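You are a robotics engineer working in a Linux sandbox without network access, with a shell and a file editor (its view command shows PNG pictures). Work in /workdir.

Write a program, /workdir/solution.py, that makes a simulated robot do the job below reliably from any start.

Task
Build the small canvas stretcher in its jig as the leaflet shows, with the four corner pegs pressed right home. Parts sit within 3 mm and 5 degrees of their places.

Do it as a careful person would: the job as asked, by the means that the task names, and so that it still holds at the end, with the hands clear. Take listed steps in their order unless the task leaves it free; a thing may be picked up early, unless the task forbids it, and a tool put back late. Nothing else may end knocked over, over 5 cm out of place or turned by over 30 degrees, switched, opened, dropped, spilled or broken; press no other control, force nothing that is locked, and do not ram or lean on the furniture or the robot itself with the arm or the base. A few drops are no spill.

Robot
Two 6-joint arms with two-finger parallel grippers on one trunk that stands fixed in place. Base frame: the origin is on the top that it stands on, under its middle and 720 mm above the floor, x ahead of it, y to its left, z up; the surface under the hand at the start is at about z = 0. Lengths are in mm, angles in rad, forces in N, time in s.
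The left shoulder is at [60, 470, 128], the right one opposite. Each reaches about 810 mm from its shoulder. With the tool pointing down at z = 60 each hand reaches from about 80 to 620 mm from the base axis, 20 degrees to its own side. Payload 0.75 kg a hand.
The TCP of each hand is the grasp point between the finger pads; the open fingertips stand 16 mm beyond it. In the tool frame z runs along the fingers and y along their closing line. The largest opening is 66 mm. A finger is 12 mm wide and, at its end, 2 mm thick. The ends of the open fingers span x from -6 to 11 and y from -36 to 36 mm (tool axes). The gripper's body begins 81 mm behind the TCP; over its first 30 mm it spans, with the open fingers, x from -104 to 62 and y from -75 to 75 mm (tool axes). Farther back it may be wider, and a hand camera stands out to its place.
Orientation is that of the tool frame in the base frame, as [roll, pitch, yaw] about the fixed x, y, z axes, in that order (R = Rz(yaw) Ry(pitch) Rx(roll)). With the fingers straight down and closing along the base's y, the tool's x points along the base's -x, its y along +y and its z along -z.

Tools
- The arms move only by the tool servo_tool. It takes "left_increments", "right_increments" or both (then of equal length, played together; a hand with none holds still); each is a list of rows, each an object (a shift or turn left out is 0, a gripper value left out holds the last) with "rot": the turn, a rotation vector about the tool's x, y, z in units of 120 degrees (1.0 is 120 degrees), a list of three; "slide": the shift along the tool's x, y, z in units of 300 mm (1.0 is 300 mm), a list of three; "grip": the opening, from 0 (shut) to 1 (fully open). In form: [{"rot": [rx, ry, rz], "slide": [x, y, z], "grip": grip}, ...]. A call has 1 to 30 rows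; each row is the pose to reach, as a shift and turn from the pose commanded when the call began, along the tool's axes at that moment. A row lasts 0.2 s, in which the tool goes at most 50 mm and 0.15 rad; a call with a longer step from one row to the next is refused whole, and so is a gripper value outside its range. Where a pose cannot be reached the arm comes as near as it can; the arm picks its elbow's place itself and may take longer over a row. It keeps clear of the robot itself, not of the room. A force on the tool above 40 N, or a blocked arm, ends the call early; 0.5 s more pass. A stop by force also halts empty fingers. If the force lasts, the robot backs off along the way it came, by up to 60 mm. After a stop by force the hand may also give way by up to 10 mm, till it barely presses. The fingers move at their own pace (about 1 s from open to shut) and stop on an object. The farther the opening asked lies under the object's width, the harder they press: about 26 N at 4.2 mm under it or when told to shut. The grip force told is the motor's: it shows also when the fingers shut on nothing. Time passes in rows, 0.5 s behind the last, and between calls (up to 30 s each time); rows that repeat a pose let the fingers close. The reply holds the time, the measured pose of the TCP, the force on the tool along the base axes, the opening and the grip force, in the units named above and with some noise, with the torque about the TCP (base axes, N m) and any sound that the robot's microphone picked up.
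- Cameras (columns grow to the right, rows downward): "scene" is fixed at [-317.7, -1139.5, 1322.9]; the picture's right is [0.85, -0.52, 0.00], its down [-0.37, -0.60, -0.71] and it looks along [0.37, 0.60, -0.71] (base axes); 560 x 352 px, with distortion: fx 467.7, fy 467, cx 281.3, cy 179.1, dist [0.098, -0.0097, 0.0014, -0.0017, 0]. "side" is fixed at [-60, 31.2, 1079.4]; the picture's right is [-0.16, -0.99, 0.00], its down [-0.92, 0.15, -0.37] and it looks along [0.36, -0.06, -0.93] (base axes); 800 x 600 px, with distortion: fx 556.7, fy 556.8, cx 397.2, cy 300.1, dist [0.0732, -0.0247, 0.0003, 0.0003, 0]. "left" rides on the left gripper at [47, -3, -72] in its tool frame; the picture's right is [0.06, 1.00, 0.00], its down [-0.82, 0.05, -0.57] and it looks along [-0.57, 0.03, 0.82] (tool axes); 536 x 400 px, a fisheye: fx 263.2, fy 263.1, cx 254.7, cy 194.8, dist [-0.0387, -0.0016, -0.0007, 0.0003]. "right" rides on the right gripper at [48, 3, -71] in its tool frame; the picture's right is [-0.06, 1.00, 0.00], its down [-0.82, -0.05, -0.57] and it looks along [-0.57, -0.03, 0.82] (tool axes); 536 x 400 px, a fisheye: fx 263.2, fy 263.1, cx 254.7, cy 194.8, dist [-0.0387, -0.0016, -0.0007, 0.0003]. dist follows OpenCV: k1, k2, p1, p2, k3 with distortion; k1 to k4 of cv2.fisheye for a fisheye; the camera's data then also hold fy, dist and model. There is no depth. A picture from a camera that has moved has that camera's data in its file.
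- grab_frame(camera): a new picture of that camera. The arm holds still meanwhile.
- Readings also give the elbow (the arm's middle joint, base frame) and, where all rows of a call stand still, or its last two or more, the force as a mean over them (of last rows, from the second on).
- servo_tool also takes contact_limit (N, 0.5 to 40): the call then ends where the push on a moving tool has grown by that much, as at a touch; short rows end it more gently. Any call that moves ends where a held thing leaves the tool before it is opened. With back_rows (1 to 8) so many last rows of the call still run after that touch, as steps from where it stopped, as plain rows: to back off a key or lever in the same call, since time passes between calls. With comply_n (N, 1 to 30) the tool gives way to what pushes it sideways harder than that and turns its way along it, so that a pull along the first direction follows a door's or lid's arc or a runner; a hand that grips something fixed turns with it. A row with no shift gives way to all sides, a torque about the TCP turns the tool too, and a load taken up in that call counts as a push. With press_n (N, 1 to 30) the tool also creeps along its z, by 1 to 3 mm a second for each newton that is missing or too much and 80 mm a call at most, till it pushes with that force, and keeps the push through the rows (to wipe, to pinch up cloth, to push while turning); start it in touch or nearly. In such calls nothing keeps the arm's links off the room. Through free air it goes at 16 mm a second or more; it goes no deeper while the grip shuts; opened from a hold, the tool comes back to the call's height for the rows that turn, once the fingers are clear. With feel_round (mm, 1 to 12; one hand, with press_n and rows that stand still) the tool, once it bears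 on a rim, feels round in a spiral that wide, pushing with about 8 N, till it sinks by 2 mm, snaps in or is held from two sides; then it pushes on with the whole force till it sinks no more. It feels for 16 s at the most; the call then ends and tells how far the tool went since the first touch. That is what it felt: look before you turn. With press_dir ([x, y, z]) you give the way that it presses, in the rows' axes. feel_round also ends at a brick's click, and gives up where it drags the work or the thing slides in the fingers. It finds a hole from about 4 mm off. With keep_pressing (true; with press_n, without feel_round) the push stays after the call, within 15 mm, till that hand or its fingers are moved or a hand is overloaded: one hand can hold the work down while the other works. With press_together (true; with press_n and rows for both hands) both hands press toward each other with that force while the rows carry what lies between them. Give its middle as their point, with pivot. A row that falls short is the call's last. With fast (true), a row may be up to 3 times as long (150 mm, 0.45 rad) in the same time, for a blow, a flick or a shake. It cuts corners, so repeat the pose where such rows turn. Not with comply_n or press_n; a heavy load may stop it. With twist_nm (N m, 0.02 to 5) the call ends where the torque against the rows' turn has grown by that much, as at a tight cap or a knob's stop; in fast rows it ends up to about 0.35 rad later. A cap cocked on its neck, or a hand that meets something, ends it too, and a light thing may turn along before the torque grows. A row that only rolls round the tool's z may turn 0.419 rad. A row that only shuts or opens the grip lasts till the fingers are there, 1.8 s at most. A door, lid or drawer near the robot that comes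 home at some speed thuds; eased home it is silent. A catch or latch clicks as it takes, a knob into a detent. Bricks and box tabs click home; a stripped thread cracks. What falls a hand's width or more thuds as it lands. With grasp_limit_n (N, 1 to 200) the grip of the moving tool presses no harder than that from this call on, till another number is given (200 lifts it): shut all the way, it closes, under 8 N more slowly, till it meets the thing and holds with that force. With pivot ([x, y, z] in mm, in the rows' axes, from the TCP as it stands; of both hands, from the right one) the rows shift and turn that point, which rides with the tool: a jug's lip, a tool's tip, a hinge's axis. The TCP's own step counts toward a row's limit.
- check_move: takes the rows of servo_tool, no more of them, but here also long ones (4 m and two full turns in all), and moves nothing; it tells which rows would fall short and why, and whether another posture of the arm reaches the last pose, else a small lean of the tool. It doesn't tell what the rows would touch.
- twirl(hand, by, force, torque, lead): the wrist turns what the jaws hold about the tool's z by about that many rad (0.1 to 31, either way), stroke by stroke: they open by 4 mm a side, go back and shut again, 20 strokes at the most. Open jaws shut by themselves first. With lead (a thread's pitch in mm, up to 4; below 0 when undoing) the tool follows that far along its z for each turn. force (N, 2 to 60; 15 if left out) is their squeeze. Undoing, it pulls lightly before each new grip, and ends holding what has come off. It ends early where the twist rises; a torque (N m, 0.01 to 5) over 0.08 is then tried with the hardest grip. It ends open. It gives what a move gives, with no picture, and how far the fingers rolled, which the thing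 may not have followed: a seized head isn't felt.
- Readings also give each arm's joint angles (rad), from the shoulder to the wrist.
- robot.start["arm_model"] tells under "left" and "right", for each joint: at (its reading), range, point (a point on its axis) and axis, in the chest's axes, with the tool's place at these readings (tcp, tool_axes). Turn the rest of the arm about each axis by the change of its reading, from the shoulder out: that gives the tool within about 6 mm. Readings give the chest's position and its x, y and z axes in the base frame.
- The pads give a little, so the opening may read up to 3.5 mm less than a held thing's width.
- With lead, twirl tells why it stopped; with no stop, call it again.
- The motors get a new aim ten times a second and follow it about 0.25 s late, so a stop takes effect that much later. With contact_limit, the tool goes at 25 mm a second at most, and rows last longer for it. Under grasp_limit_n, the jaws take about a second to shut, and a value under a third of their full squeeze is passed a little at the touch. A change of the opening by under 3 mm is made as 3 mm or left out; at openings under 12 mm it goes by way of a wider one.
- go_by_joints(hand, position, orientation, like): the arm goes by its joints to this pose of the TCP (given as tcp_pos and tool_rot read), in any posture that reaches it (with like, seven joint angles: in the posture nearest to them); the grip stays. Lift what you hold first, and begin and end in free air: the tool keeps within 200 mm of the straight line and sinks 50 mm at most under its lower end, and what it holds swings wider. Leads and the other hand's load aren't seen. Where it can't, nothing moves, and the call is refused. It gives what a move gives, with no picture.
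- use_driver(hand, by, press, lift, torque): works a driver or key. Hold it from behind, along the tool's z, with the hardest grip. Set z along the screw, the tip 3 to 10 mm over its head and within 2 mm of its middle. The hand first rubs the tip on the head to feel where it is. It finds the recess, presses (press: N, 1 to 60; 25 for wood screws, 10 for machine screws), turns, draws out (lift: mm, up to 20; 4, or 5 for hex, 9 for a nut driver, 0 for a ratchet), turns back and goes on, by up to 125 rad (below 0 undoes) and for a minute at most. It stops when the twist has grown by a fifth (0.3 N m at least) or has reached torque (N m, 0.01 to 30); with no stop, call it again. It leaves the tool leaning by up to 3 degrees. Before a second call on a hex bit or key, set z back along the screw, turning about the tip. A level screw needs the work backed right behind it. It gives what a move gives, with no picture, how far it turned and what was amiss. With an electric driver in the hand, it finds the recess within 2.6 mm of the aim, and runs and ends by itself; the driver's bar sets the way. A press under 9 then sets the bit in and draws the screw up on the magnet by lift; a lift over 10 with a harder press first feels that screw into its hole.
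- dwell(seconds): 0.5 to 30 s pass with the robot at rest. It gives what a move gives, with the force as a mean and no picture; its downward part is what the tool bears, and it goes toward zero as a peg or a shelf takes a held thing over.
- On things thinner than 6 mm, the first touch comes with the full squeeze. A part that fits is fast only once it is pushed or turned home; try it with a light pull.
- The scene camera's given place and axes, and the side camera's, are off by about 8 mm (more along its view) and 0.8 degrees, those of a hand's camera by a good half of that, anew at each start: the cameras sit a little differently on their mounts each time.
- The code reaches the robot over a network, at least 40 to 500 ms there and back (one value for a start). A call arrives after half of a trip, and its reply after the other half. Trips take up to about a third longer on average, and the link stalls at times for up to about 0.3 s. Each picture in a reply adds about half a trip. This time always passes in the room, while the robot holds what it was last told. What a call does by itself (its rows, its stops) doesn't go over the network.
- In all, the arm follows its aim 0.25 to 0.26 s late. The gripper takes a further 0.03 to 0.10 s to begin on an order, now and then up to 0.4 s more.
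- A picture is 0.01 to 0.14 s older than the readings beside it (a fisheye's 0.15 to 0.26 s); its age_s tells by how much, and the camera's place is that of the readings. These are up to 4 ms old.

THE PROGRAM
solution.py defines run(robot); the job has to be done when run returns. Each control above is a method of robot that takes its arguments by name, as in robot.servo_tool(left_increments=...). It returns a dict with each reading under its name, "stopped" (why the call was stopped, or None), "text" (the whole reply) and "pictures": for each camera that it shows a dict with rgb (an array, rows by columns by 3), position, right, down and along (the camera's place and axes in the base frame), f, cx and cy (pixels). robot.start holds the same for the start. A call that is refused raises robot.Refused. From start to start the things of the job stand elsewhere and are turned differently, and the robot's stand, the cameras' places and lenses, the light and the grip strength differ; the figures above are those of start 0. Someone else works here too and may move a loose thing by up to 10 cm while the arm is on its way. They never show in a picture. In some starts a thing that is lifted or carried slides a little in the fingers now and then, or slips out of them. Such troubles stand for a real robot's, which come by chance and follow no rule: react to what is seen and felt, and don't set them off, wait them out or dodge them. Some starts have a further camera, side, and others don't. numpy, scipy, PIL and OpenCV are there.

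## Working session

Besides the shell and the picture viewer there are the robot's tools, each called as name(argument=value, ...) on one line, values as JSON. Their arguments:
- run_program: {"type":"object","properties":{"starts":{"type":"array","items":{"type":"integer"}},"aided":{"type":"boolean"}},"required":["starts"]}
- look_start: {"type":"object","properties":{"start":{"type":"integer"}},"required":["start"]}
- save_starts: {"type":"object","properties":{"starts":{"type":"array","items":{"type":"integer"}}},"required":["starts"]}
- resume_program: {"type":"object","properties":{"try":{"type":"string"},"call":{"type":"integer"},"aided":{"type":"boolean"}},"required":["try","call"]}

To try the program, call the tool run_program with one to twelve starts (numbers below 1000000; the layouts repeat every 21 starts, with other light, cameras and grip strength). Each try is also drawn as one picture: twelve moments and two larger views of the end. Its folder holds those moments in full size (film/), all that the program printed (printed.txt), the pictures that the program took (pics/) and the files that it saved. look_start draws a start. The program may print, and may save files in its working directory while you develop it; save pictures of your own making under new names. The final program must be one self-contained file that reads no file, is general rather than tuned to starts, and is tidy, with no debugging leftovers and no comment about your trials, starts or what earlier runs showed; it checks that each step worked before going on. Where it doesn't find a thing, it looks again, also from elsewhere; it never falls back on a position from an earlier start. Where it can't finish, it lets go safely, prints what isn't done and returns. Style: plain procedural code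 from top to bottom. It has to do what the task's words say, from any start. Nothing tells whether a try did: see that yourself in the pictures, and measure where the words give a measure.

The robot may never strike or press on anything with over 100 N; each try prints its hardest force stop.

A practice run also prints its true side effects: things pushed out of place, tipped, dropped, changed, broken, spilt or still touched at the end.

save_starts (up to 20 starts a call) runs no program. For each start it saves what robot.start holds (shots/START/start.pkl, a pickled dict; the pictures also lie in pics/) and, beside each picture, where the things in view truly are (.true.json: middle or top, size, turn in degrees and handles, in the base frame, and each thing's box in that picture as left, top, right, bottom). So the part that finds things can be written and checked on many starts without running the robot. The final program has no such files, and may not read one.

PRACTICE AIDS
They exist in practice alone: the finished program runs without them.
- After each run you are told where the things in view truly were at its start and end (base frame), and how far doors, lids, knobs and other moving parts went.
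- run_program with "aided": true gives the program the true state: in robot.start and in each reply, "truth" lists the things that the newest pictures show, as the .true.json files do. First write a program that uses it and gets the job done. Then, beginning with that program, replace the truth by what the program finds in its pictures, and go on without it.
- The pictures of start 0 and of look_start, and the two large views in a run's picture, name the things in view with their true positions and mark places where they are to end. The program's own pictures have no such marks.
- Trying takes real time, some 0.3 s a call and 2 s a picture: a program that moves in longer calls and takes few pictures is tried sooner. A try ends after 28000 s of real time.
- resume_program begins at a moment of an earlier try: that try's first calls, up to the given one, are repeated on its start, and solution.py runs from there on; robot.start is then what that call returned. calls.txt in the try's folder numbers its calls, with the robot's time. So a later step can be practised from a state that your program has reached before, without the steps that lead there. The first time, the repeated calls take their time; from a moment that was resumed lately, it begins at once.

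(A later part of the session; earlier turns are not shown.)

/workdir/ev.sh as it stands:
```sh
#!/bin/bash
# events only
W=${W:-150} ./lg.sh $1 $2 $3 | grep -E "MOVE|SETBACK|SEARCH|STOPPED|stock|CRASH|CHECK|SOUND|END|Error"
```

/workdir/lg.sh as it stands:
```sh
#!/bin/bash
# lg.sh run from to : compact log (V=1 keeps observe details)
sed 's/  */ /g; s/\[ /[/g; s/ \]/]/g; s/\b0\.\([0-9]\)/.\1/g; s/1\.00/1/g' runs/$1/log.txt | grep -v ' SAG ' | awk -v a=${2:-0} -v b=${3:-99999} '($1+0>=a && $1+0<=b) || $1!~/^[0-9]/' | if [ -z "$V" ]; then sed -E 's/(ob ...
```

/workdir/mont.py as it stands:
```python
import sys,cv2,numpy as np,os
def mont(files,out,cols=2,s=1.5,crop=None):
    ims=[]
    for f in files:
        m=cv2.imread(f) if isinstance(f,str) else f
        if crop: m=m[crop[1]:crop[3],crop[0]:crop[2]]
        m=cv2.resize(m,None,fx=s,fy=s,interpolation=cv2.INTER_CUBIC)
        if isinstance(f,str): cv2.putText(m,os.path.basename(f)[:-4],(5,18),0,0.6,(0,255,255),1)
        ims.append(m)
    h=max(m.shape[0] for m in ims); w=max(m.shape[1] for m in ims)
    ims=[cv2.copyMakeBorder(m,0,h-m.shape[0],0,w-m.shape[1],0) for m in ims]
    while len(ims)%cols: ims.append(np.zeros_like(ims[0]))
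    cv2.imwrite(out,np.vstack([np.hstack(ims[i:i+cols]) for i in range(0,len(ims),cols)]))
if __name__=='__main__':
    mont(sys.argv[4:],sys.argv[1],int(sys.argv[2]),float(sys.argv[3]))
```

View /workdir/w/m.png

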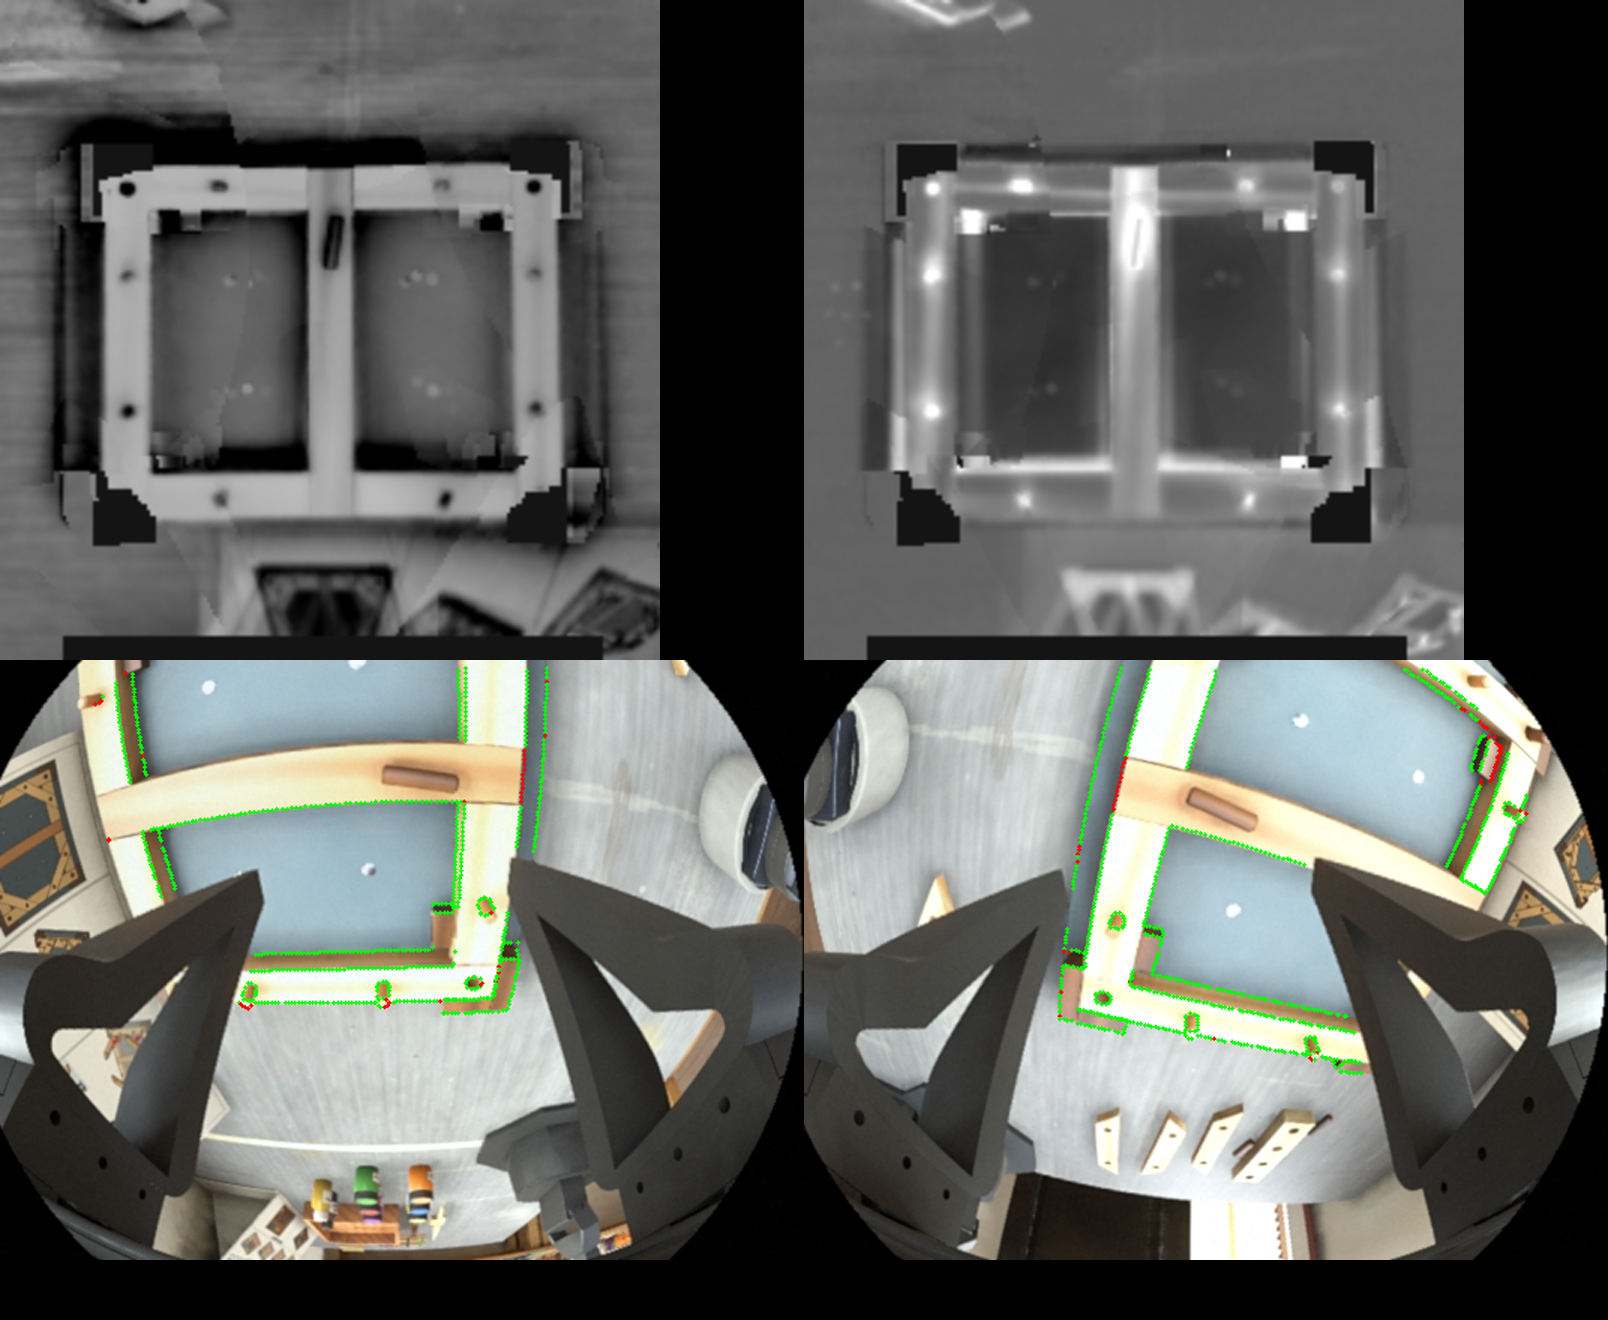

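```bash
cd /workdir; python3 - <<'E'
import re,glob,numpy as np
A=[];B={}
for f in sorted(glob.glob('runs/02[56]_start*/log.txt')):
    first=True
    for l in open(f):
        if ' found [' in l: first=False
        m=re.match(r'(\d+) \d+ peg ([\d.]+) \[([^\]]*)\] ([\d.]+)',l)
        if m:
            p=[float(x) for x in m[3].split()]
            if first: A.append((float(m[2]),float(m[4])))
            else: B.setdefault((f[5:-8],tuple(int(round(x/30)*30) for x in p[:2])+(int(p[2]),)),[]).append((float(m[2]),float(m[4])))
print(sorted(A,key=sum))
for k,v in B.items():
    if max(map(sum,v))>1.2: print(k,sorted(v,key=sum)[::-1][:5])
E
```

```text
[(0.93, 0.5), (0.91, 0.53), (0.89, 0.65), (0.92, 0.64), (0.97, 0.62), (0.99, 0.61), (0.96, 0.67), (0.99, 0.65), (0.92, 0.78), (0.89, 0.84), (0.94, 0.8), (1.0, 0.75), (0.93, 0.83), (1.0, 0.76), (0.96, 0.81), (0.98, 0.81), (1.0, 0.79), (0.86, 0.94), (0.99, 0.81), (0.99, 0.83), (0.99, 0.83), (0.98, 0.85), (0.98, 0.85), (0.99, 0.85), (0.97, 0.87), (0.97, 0.89), (0.94, 0.92), (1.0, 0.87), (0.96, 0.92), (0.99, 0.89), (0.95, 0.93), (0.99, 0.9), (1.0, 0.89), (0.98, 0.92), (0.95, 0.96), (0.99, 0.94), (1.0, 0.94), (1.0, 0.94), (0.99, 0.96), (0.96, 1.0), (0.99, 0.97), (0.96, 1.0), (0.97, 1.0), (1.0, 0.97), (1.0, 0.97), (0.98, 1.0), (0.99, 1.0), (1.0, 1.0), (1.0, 1.0), (1.0, 1.0), (1.0, 1.0), (1.0, 1.0), (1.0, 1.0), (1.0, 1.0), (1.0, 1.0)]
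('026_start21', (150, 420, 5)) [(0.83, 0.62), (0.77, 0.58), (0.72, 0.62), (0.65, 0.69), (0.65, 0.67)]
('026_start21', (-60, 420, 5)) [(0.8, 0.63), (0.78, 0.64), (0.72, 0.65), (0.56, 0.74), (0.59, 0.7)]
('026_start21', (570, -570, 5)) [(0.73, 0.65), (0.73, 0.62), (0.65, 0.68), (0.77, 0.54), (0.68, 0.59)]
('026_start21', (630, -570, 5)) [(0.78, 0.53), (0.75, 0.53), (0.77, 0.41), (0.77, 0.4), (0.75, 0.42)]
('026_start21', (570, 180, 5)) [(0.7, 0.63), (0.68, 0.62), (0.66, 0.64), (0.66, 0.64), (0.66, 0.63)]
('026_start21', (570, 150, 5)) [(0.65, 0.64), (0.64, 0.56), (0.63, 0.56), (0.6, 0.54), (0.65, 0.46)]
('026_start21', (360, -600, 5)) [(0.78, 0.59), (0.78, 0.56), (0.75, 0.54), (0.78, 0.5), (0.68, 0.56)]
('026_start21', (300, -600, 5)) [(0.73, 0.52), (0.72, 0.52), (0.73, 0.46), (0.71, 0.46), (0.57, 0.44)]
('026_start21', (300, 480, 5)) [(0.75, 0.46), (0.72, 0.4), (0.62, 0.46), (0.74, 0.31), (0.63, 0.41)]
('026_start21', (600, 150, 5)) [(0.63, 0.6), (0.59, 0.6), (0.61, 0.57), (0.6, 0.41)]
('026_start21', (210, -150, 17)) [(0.8, 0.87), (0.68, 0.88), (0.6, 0.86), (0.5, 0.76), (0.6, 0.65)]
('026_start21', (210, -150, 30)) [(0.75, 0.47), (0.75, 0.38), (0.75, 0.3), (0.75, 0.29), (0.75, 0.26)]
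('026_start21', (300, -420, 17)) [(0.75, 0.48), (0.71, 0.44), (0.66, 0.46), (0.59, 0.51), (0.62, 0.48)]
('026_start21', (360, -390, 17)) [(0.67, 0.74), (0.72, 0.15)]
('026_start21', (210, 0, 17)) [(0.51, 0.81), (0.32, 0.76)]
('026_start21', (330, 90, 35)) [(1.0, 0.41), (0.84, 0.14)]
('026_start21', (630, -600, 5)) [(0.75, 0.55), (0.76, 0.47), (0.73, 0.4), (0.63, 0.48), (0.74, 0.33)]
('026_start21', (420, -450, 5)) [(0.72, 0.54)]
('026_start21', (420, -420, 5)) [(0.81, 0.54)]
('026_start21', (300, -360, 5)) [(0.62, 0.78), (0.68, 0.64), (0.78, 0.45)]
('026_start21', (600, -600, 5)) [(0.74, 0.53)]
('026_start21', (360, -420, 5)) [(0.64, 0.84)]
('026_start21', (420, -330, 5)) [(0.74, 0.67), (0.51, 0.38)]
('026_start21', (600, -570, 5)) [(0.63, 0.81)]
('026_start21', (600, -600, 18)) [(0.75, 0.9), (0.75, 0.83), (0.75, 0.0)]
('026_start21', (30, -240, 5)) [(0.75, 0.65)]
('026_start23', (630, -210, 5)) [(0.71, 0.56)]
('026_start23', (630, -300, 5)) [(0.66, 0.81)]
('026_start28', (600, 240, 5)) [(0.96, 0.62)]
```

```bash
cd /workdir; for d in runs/025_start* runs/026_start*; do r=$(basename $d); echo "== $r"; ./ev.sh $r | grep -E "SETBACK|stock" | cut -c1-140 | head -8; done; cat runs/026_start23/printed.txt | tail -20
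```

```text
== 025_start1
216 404 SETBACK stopped in row 9 (left hand): the held thing left the tool; the commanded pose is now the measured one
261 473 stock [('cross', ([391., 416., 96.]))] -> [('cross', ([386., 415., -0.]))]
279 506 SETBACK the cross bar is not seen in the fingers
694 1422 SETBACK no clear way for the right arm
780 1535 SETBACK no brace is within reach
819 1634 stock [] -> []
== 025_start20
234 431 SETBACK the cross bar is not seen in the fingers
== 025_start24
184 330 SETBACK stopped in row 9 (right hand): the held thing left the tool; the commanded pose is now the measured one
229 386 stock [('short', ([142., -53., 94.]))] -> [('short', ([141., -53., 0.]))]
581 1082 SETBACK a brace is not where it was
627 1146 stock [('brace', ([437., -467., -0.]))] -> [('brace', ([487., -484., -0.]))]
== 025_start6
212 371 SETBACK a cross bar is not where it was
257 437 stock [('cross', ([415., 432., -0.]))] -> [('cross', ([381., 491., -0.]))]
== 026_start21
184 306 SETBACK stopped in row 9 (right hand): the held thing left the tool; the commanded pose is now the measured one
229 361 stock [('short', ([328., -264., 95.]))] -> [('short', ([329., -266., -0.]))]
458 830 SETBACK the part is not in the fingers
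497 877 stock [] -> []
503 897 SETBACK a corner peg is not where it was
546 952 stock [('peg', ([607., -275., 5.]))] -> [('peg', ([143., 414., 5.]))]
620 1103 SETBACK no way was found to take a corner peg
663 1157 stock [('peg', ([143., 414., 5.]))] -> [('peg', ([-48., 412., 5.]))]
== 026_start23
486 957 SETBACK no way was found to take a corner peg
533 1021 stock [('peg', ([516., -177., 5.]))] -> [('peg', ([634., -292., 5.]))]
632 1246 SETBACK the part is not in the fingers
671 1296 stock [] -> [('brace', ([283., -415., -0.]))]
== 026_start25
== 026_start26
== 026_start28
233 412 SETBACK the cross bar is not seen in the fingers
352 663 SETBACK no clear way for the right arm
374 720 SETBACK the corner peg did not stay where it was put
419 780 stock [('peg', ([268., -0., 48.]))] -> [('peg', ([600., 226., 5.]))]
425 800 SETBACK stopped in row 22 (left hand): the force on the tool passed its limit at 43 N (the readings are from after the stop); the co
462 844 stock [] -> []
468 857 SETBACK stopped in row 13 (left hand): the force on the tool passed its limit at 40 N (the readings are from after the stop); the co
505 900 stock [] -> []
== 026_start29
106 156 stock [] -> [('cross', ([255., 436., 0.]))]
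222 369 SETBACK the short bar is not seen in the fingers
== 026_start30
120 207 SETBACK stopped in row 9 (left hand): the held thing left the tool; the commanded pose is now the measured one
165 270 stock [('long', ([271., 219., 96.]))] -> [('long', ([270., 218., -0.]))]
213 363 SETBACK stopped in row 7 (left hand): the held thing left the tool; the commanded pose is now the measured one
257 422 stock [('short', ([282., 332., 98.]))] -> [('short', ([280., 332., -0.]))]
348 592 SETBACK the cross bar is not seen in the fingers
== 026_start31
226 395 SETBACK the cross bar is not seen in the fingers
== 026_start32
221 383 SETBACK the cross bar is not seen in the fingers
== 026_start33
110 194 SETBACK the long bar did not stay in its seat
157 259 stock [('long', ([224., -42., 8.]))] -> [('long', ([225., -45., 12.]))]
== 026_start34
80 151 SETBACK a long bar is not where it was
125 228 stock [('long', ([325., 221., 0.]))] -> [('long', ([238., 253., -0.]))]
279 564 SETBACK the cross bar is not seen in the fingers
617 1347 SETBACK the brace is not seen in the fingers
== 026_start35
Setback: no way was found to take a corner peg
Setback: the part is not in the fingers
The stretcher is built.
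```

```bash
cd /workdir; python3 - <<'E'
from mont import mont
mont(['runs/026_start28/v%03d.jpg'%n for n in (63,64,65,66)],'w/m.png',4,1.6,(380,230,680,560))
E
```

```text
(no output)
```

View /workdir/w/m.png

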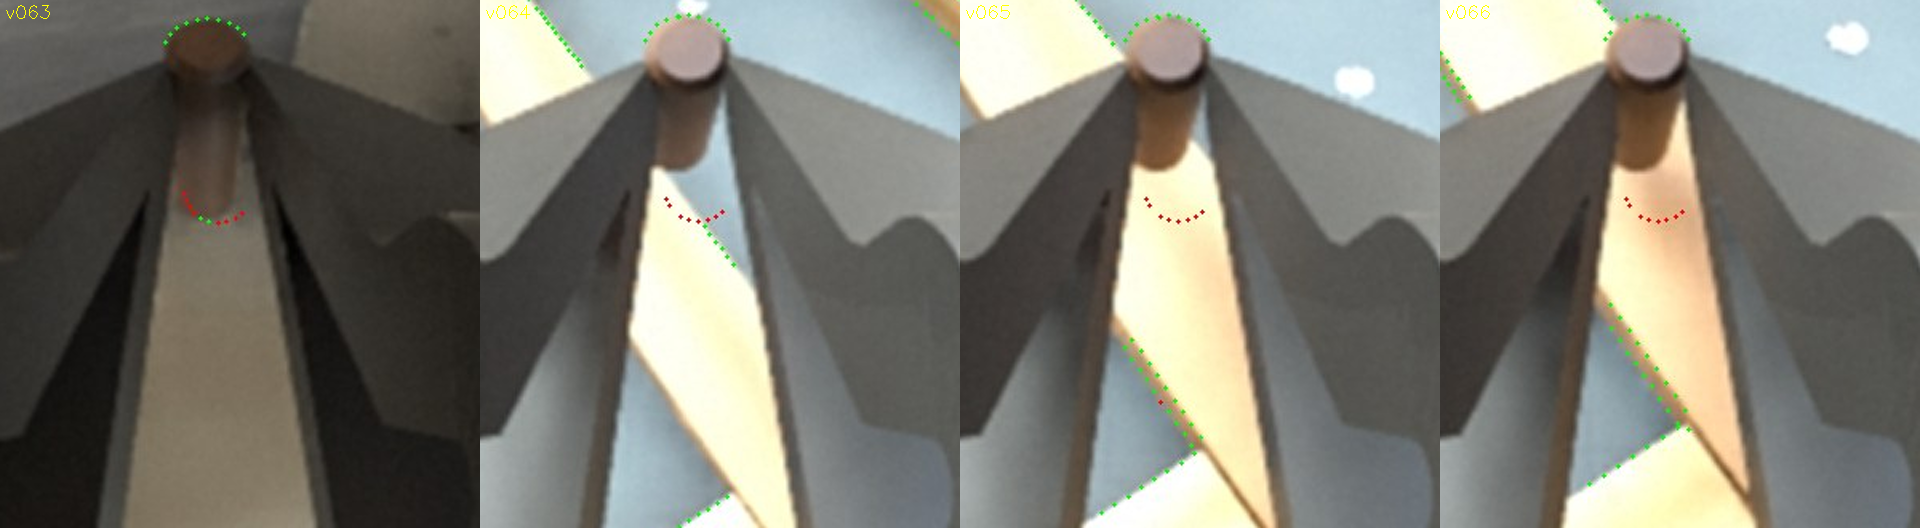

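```bash
cd /workdir; grep -B1 -A1 "LOAD SEARCH" runs/025*/log.txt runs/026*/log.txt | sed 's/  */ /g; s/runs.//; s/.log.txt//' | sed -E 's/(observe [a-z]+ [^ ]+) .* (thing .*)/\1/' | grep -v "^--" | paste - - - | cut -c1-230 | sed 's/\t[0-9]*_start[0-9]*/ | /g' | head -50
```

```text
025_start1-279 506 observe cross cr:118/0.69/0.36 | :279 506 LOAD SEARCH 0.57 0.57 [ 0.47 -0.02 2.18 -0.1 0.19 -0.22] | -279 506 observe cross cr:116/0.67/0.43
025_start20-234 431 observe cross cr:127/0.76/0.43 | :234 431 LOAD SEARCH 0.57 0.57 [-1.91 -0.17 -1.07 0.56 -0.43 0.08] | -234 431 observe cross cr:125/0.78/0.43
026_start23-460 894 observe peg pe:4/1.00/1.00 | :460 894 LOAD SEARCH 0.63 0.67 [ 0.52 0.2 0.01 -5.46 14.93 0. ] | -460 894 observe peg pe:16/1.00/1.00
026_start23-463 904 observe peg pe:24/0.46/0.79 | :463 904 LOAD SEARCH 0.57 0.70 [ -0.68 -0.11 -0.47 5.6 -15.23 0. ] | -463 904 observe peg pe:16/1.00/1.00
026_start23-551 1070 observe peg pe:33/0.55/0.50 | :551 1070 LOAD SEARCH 0.64 0.64 [ 0.03 0.65 0.2 -0.17 0.04 0. ] | -551 1070 observe peg pe:31/0.65/0.58
026_start23-585 1132 observe peg pe:4/1.00/1.00 | :585 1132 LOAD SEARCH 0.38 0.68 [ 0.19 1.43 0.18 -7.86 1.36 0. ] | -585 1132 observe peg pe:18/1.00/1.00
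026_start23-588 1141 observe peg pe:13/0.31/0.42 | :588 1141 LOAD SEARCH 0.45 0.66 [-0.15 -1.52 -0.33 7.82 -1.38 -0.01] | -588 1141 observe peg pe:9/1.00/1.00
026_start23-591 1150 observe peg pe:3/1.00/1.00 | :591 1150 LOAD SEARCH 0.40 0.69 [ 0.03 1.16 0.24 -7.7 1.27 0.01] | -591 1150 observe peg pe:16/1.00/1.00
026_start23-596 1162 observe peg pe:10/0.50/0.56 | :596 1162 LOAD SEARCH 0.55 0.55 [-0.18 -0.2 -0.01 0.03 -0.03 -0. ] | -596 1162 observe peg pe:11/0.45/0.67
026_start23-600 1173 observe peg pe:9/0.44/0.55 | :600 1173 LOAD SEARCH 0.46 0.59 [ 0.11 -0.91 -0.24 7.88 -1.31 -0.01] | -600 1173 observe peg pe:7/1.00/1.00
026_start25-501 1128 observe brace br:116/0.67/0.72 | :501 1128 LOAD SEARCH 0.66 0.66 [-0.19 -0.01 0.44 -0. -0.05 -0.12] | -501 1128 observe brace br:116/0.67/0.72
026_start26-433 928 observe peg pe:4/1.00/1.00 | :433 928 LOAD SEARCH 0.38 0.67 [ 0.76 -0.03 -0.45 -5.32 14.94 -0.01] | -433 928 observe peg pe:22/0.86/0.93
026_start26-436 938 observe peg pe:23/0.35/0.73 | :436 938 LOAD SEARCH 0.52 0.70 [ -0.9 -0.01 -0.3 5.41 -15.16 0.01] | -436 938 observe peg pe:15/1.00/1.00
026_start28-233 412 observe cross cr:127/0.59/0.43 | :233 412 LOAD SEARCH 0.57 0.57 [ 2.29 -0.05 2.08 0.23 -0.21 -0.08] | -233 412 observe cross cr:124/0.59/0.50
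026_start28-367 707 observe peg pe:18/0.56/0.60 | :367 707 LOAD SEARCH 0.66 0.66 [-0.1 -0.08 0.2 -0.02 0.01 -0. ] | -367 707 observe peg pe:19/0.53/0.57
026_start29-222 369 observe short sh:138/0.57/0.71 | :222 369 LOAD SEARCH 0.56 0.56 [ 0.01 -0.06 0.47 0.16 -0.26 -0.03] | -222 369 observe short sh:139/0.56/0.71
026_start30-348 592 observe cross cr:123/0.55/0.31 | :348 592 LOAD SEARCH 0.46 0.46 [0.13 0.03 1.25 0.04 0.26 0.15] | -348 592 observe cross cr:125/0.54/0.20
026_start31-226 395 observe cross cr:120/0.41/0.36 | :226 395 LOAD SEARCH 0.42 0.42 [ 0.35 0.03 1.46 -0.14 -0.06 0.16] | -226 395 observe cross cr:120/0.42/0.36
026_start32-221 383 observe cross cr:125/0.50/0.29 | :221 383 LOAD SEARCH 0.44 0.44 [ 1.94 0.02 2.11 0.13 -0.35 -0.18] | -221 383 observe cross cr:124/0.50/0.38
026_start33-544 1059 observe peg pe:15/0.53/0.77 | :544 1059 LOAD SEARCH 0.60 0.60 [-0.51 -0.19 -0.54 -0.1 -0.25 -0. ] | -544 1059 observe peg pe:14/0.93/0.92
026_start33-736 1450 observe brace br:82/0.77/0.50 | :736 1450 LOAD SEARCH 0.63 0.70 [ 1.39 -0.77 4.27 0.74 -3.59 -0.14] | -736 1450 observe brace br:76/0.88/0.72
026_start34-279 564 observe cross cr:126/0.41/0.21 | :279 564 LOAD SEARCH 0.38 0.38 [-0.27 -0.2 1.73 0.22 1.99 0.38] | -279 564 observe cross cr:126/0.40/0.21
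026_start34-617 1347 observe brace br:117/0.57/0.53 | :617 1347 LOAD SEARCH 0.56 0.56 [-0.92 0.13 -0.24 -0.05 0.41 -0.3 ] | -617 1347 observe brace br:114/0.55/0.51
026_start34-658 1436 observe brace br:96/0.62/0.59 | :658 1436 LOAD SEARCH 0.61 0.61 [-0.75 0.08 -0.63 -0.13 -0.15 0.19] | -658 1436 observe brace br:96/0.62/0.59
026_start34-687 1504 observe brace br:154/0.71/0.84 | :687 1504 LOAD SEARCH 0.69 0.69 [ 0.61 0.05 -0.85 0.13 0.47 0.22] | -687 1504 observe brace br:154/0.71/0.84
026_start35-367 728 observe peg pe:45/0.38/0.08 | :367 728 LOAD SEARCH 0.52 0.82 [-1.32 -0.06 5.12 -0.1 0.14 0. ] | -367 728 observe peg pe:39/0.97/0.96
```

```bash
cd /workdir; python3 - <<'E'
import re,glob,numpy as np
def nums(s): return np.array([float(x) for x in re.findall(r'-?\d+\.?\d*(?:e-?\d+)?',s)])
for f in sorted(glob.glob('runs/02[56]_start*/log.txt')):
    held=False; out=[]
    for l in open(f):
        if ' lifted ' in l: held=True
        if ' in? ' in l or 'set down' in l or 'SETBACK' in l: held=False
        m=re.search(r'observe (\w+) \w+:(\d+)/([\d.]+)/([\d.]+).* thing (\[.*\]) #(\d+)',l)
        if m and held:
            d=nums(m[5])
            if m[1]=='peg' and (float(m[3])<0.7 or np.abs(d[:3]).max()>2.2): out.append('#%s %s/%s %s'%(m[6],m[2],m[3],d[:3].round(1)))
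    print(f[5:-8],' ; '.join(out))
E
```

```text
025_start1 #48 40/0.93 [-3.8 -1.8  2.6] ; #76 38/0.92 [-2.2 -1.3  1.1] ; #93 41/0.78 [0.8 2.8 1. ] ; #96 18/1.00 [-2.5  1.2 -0.7]
025_start20 
025_start24 
025_start6 #54 18/1.00 [ 0.7 -1.6  2.6] ; #62 18/0.89 [-4.1 -1.  -0.6] ; #75 35/0.66 [-1.9 -0.6  1.5] ; #82 37/0.84 [0.1 2.2 3.5] ; #83 35/0.83 [0.4 3.7 4.7] ; #84 37/0.78 [1.6 4.7 2.4]
026_start21 #47 16/0.69 [-3.8 -0.5  2.6] ; #48 16/1.00 [0.2 1.2 2.4] ; #49 16/1.00 [-1.1  0.5  2.7] ; #61 33/0.61 [ 2.  -1.9 -1.1] ; #62 39/0.77 [ 3.  -1.6  1. ] ; #63 41/0.85 [ 3.  -1.8  0.8] ; #76 20/0.65 [-0.4  0.2 -0.3]
026_start23 #50 21/1.00 [-2.5 -2.6  0.5] ; #51 23/1.00 [-1.   1.2  2.2] ; #60 5/0.60 [-0.5 -1.3  0.3] ; #65 39/0.77 [ 1.4 -2.7 -1.8] ; #66 42/0.83 [ 1.4 -3.4 -1.5] ; #67 40/0.85 [ 1.3 -3.5 -2. ] ; #80 39/1.00 [-2.8 -2.   2. ] ; #91 24/0.46 [1.9 0.3 1.9] ; #98 35/0.66 [0.1 0.8 0.3] ; #99 33/0.55 [1.2 2.9 1.1] ; #100 31/0.65 [1.2 2.4 1. ] ; #101 34/0.68 [2.4 2.6 0.9] ; #102 35/0.69 [2.5 2.5 1.1] ; #110 13/0.31 [ 0.9  0.5 -0. ] ; #115 10/0.50 [ 0.7  0.7 -0.1] ; #116 11/0.45 [ 0.9  0.8 -0.1] ; #117 16/0.62 [ 1.  -1.6 -0.6] ; #118 9/0.44 [ 0.9 -0.8 -0.5]
026_start25 
026_start26 #89 23/0.35 [1.8 0.8 1.6]
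026_start28 #63 20/0.60 [-0.2 -0.2  0.5]
026_start29 #63 32/0.66 [-1.1 -1.5 -1.1] ; #76 22/0.64 [-0.2 -0.1 -0.2]
026_start30 
026_start31 
026_start32 
026_start33 #78 42/0.95 [-2.7 -2.8  0.5] ; #93 15/0.53 [-0.5 -0.2 -0.5]
026_start34 #63 41/0.66 [-0.4 -0.   1.2] ; #76 19/0.89 [ 2.9 -0.7 -1.5] ; #77 18/0.89 [ 3.3 -0.8 -0.9] ; #78 19/0.84 [ 3.6 -0.7 -0.6] ; #91 20/0.80 [3.2 1.  1.6] ; #92 20/0.95 [3.8 1.1 1.1] ; #93 20/0.80 [4.4 1.  0.4]
026_start35 #55 45/0.87 [-0.9  2.   2.6] ; #56 45/0.87 [-1.   1.   2.5] ; #68 45/0.38 [-0.1 -0.1 -0.1]
```

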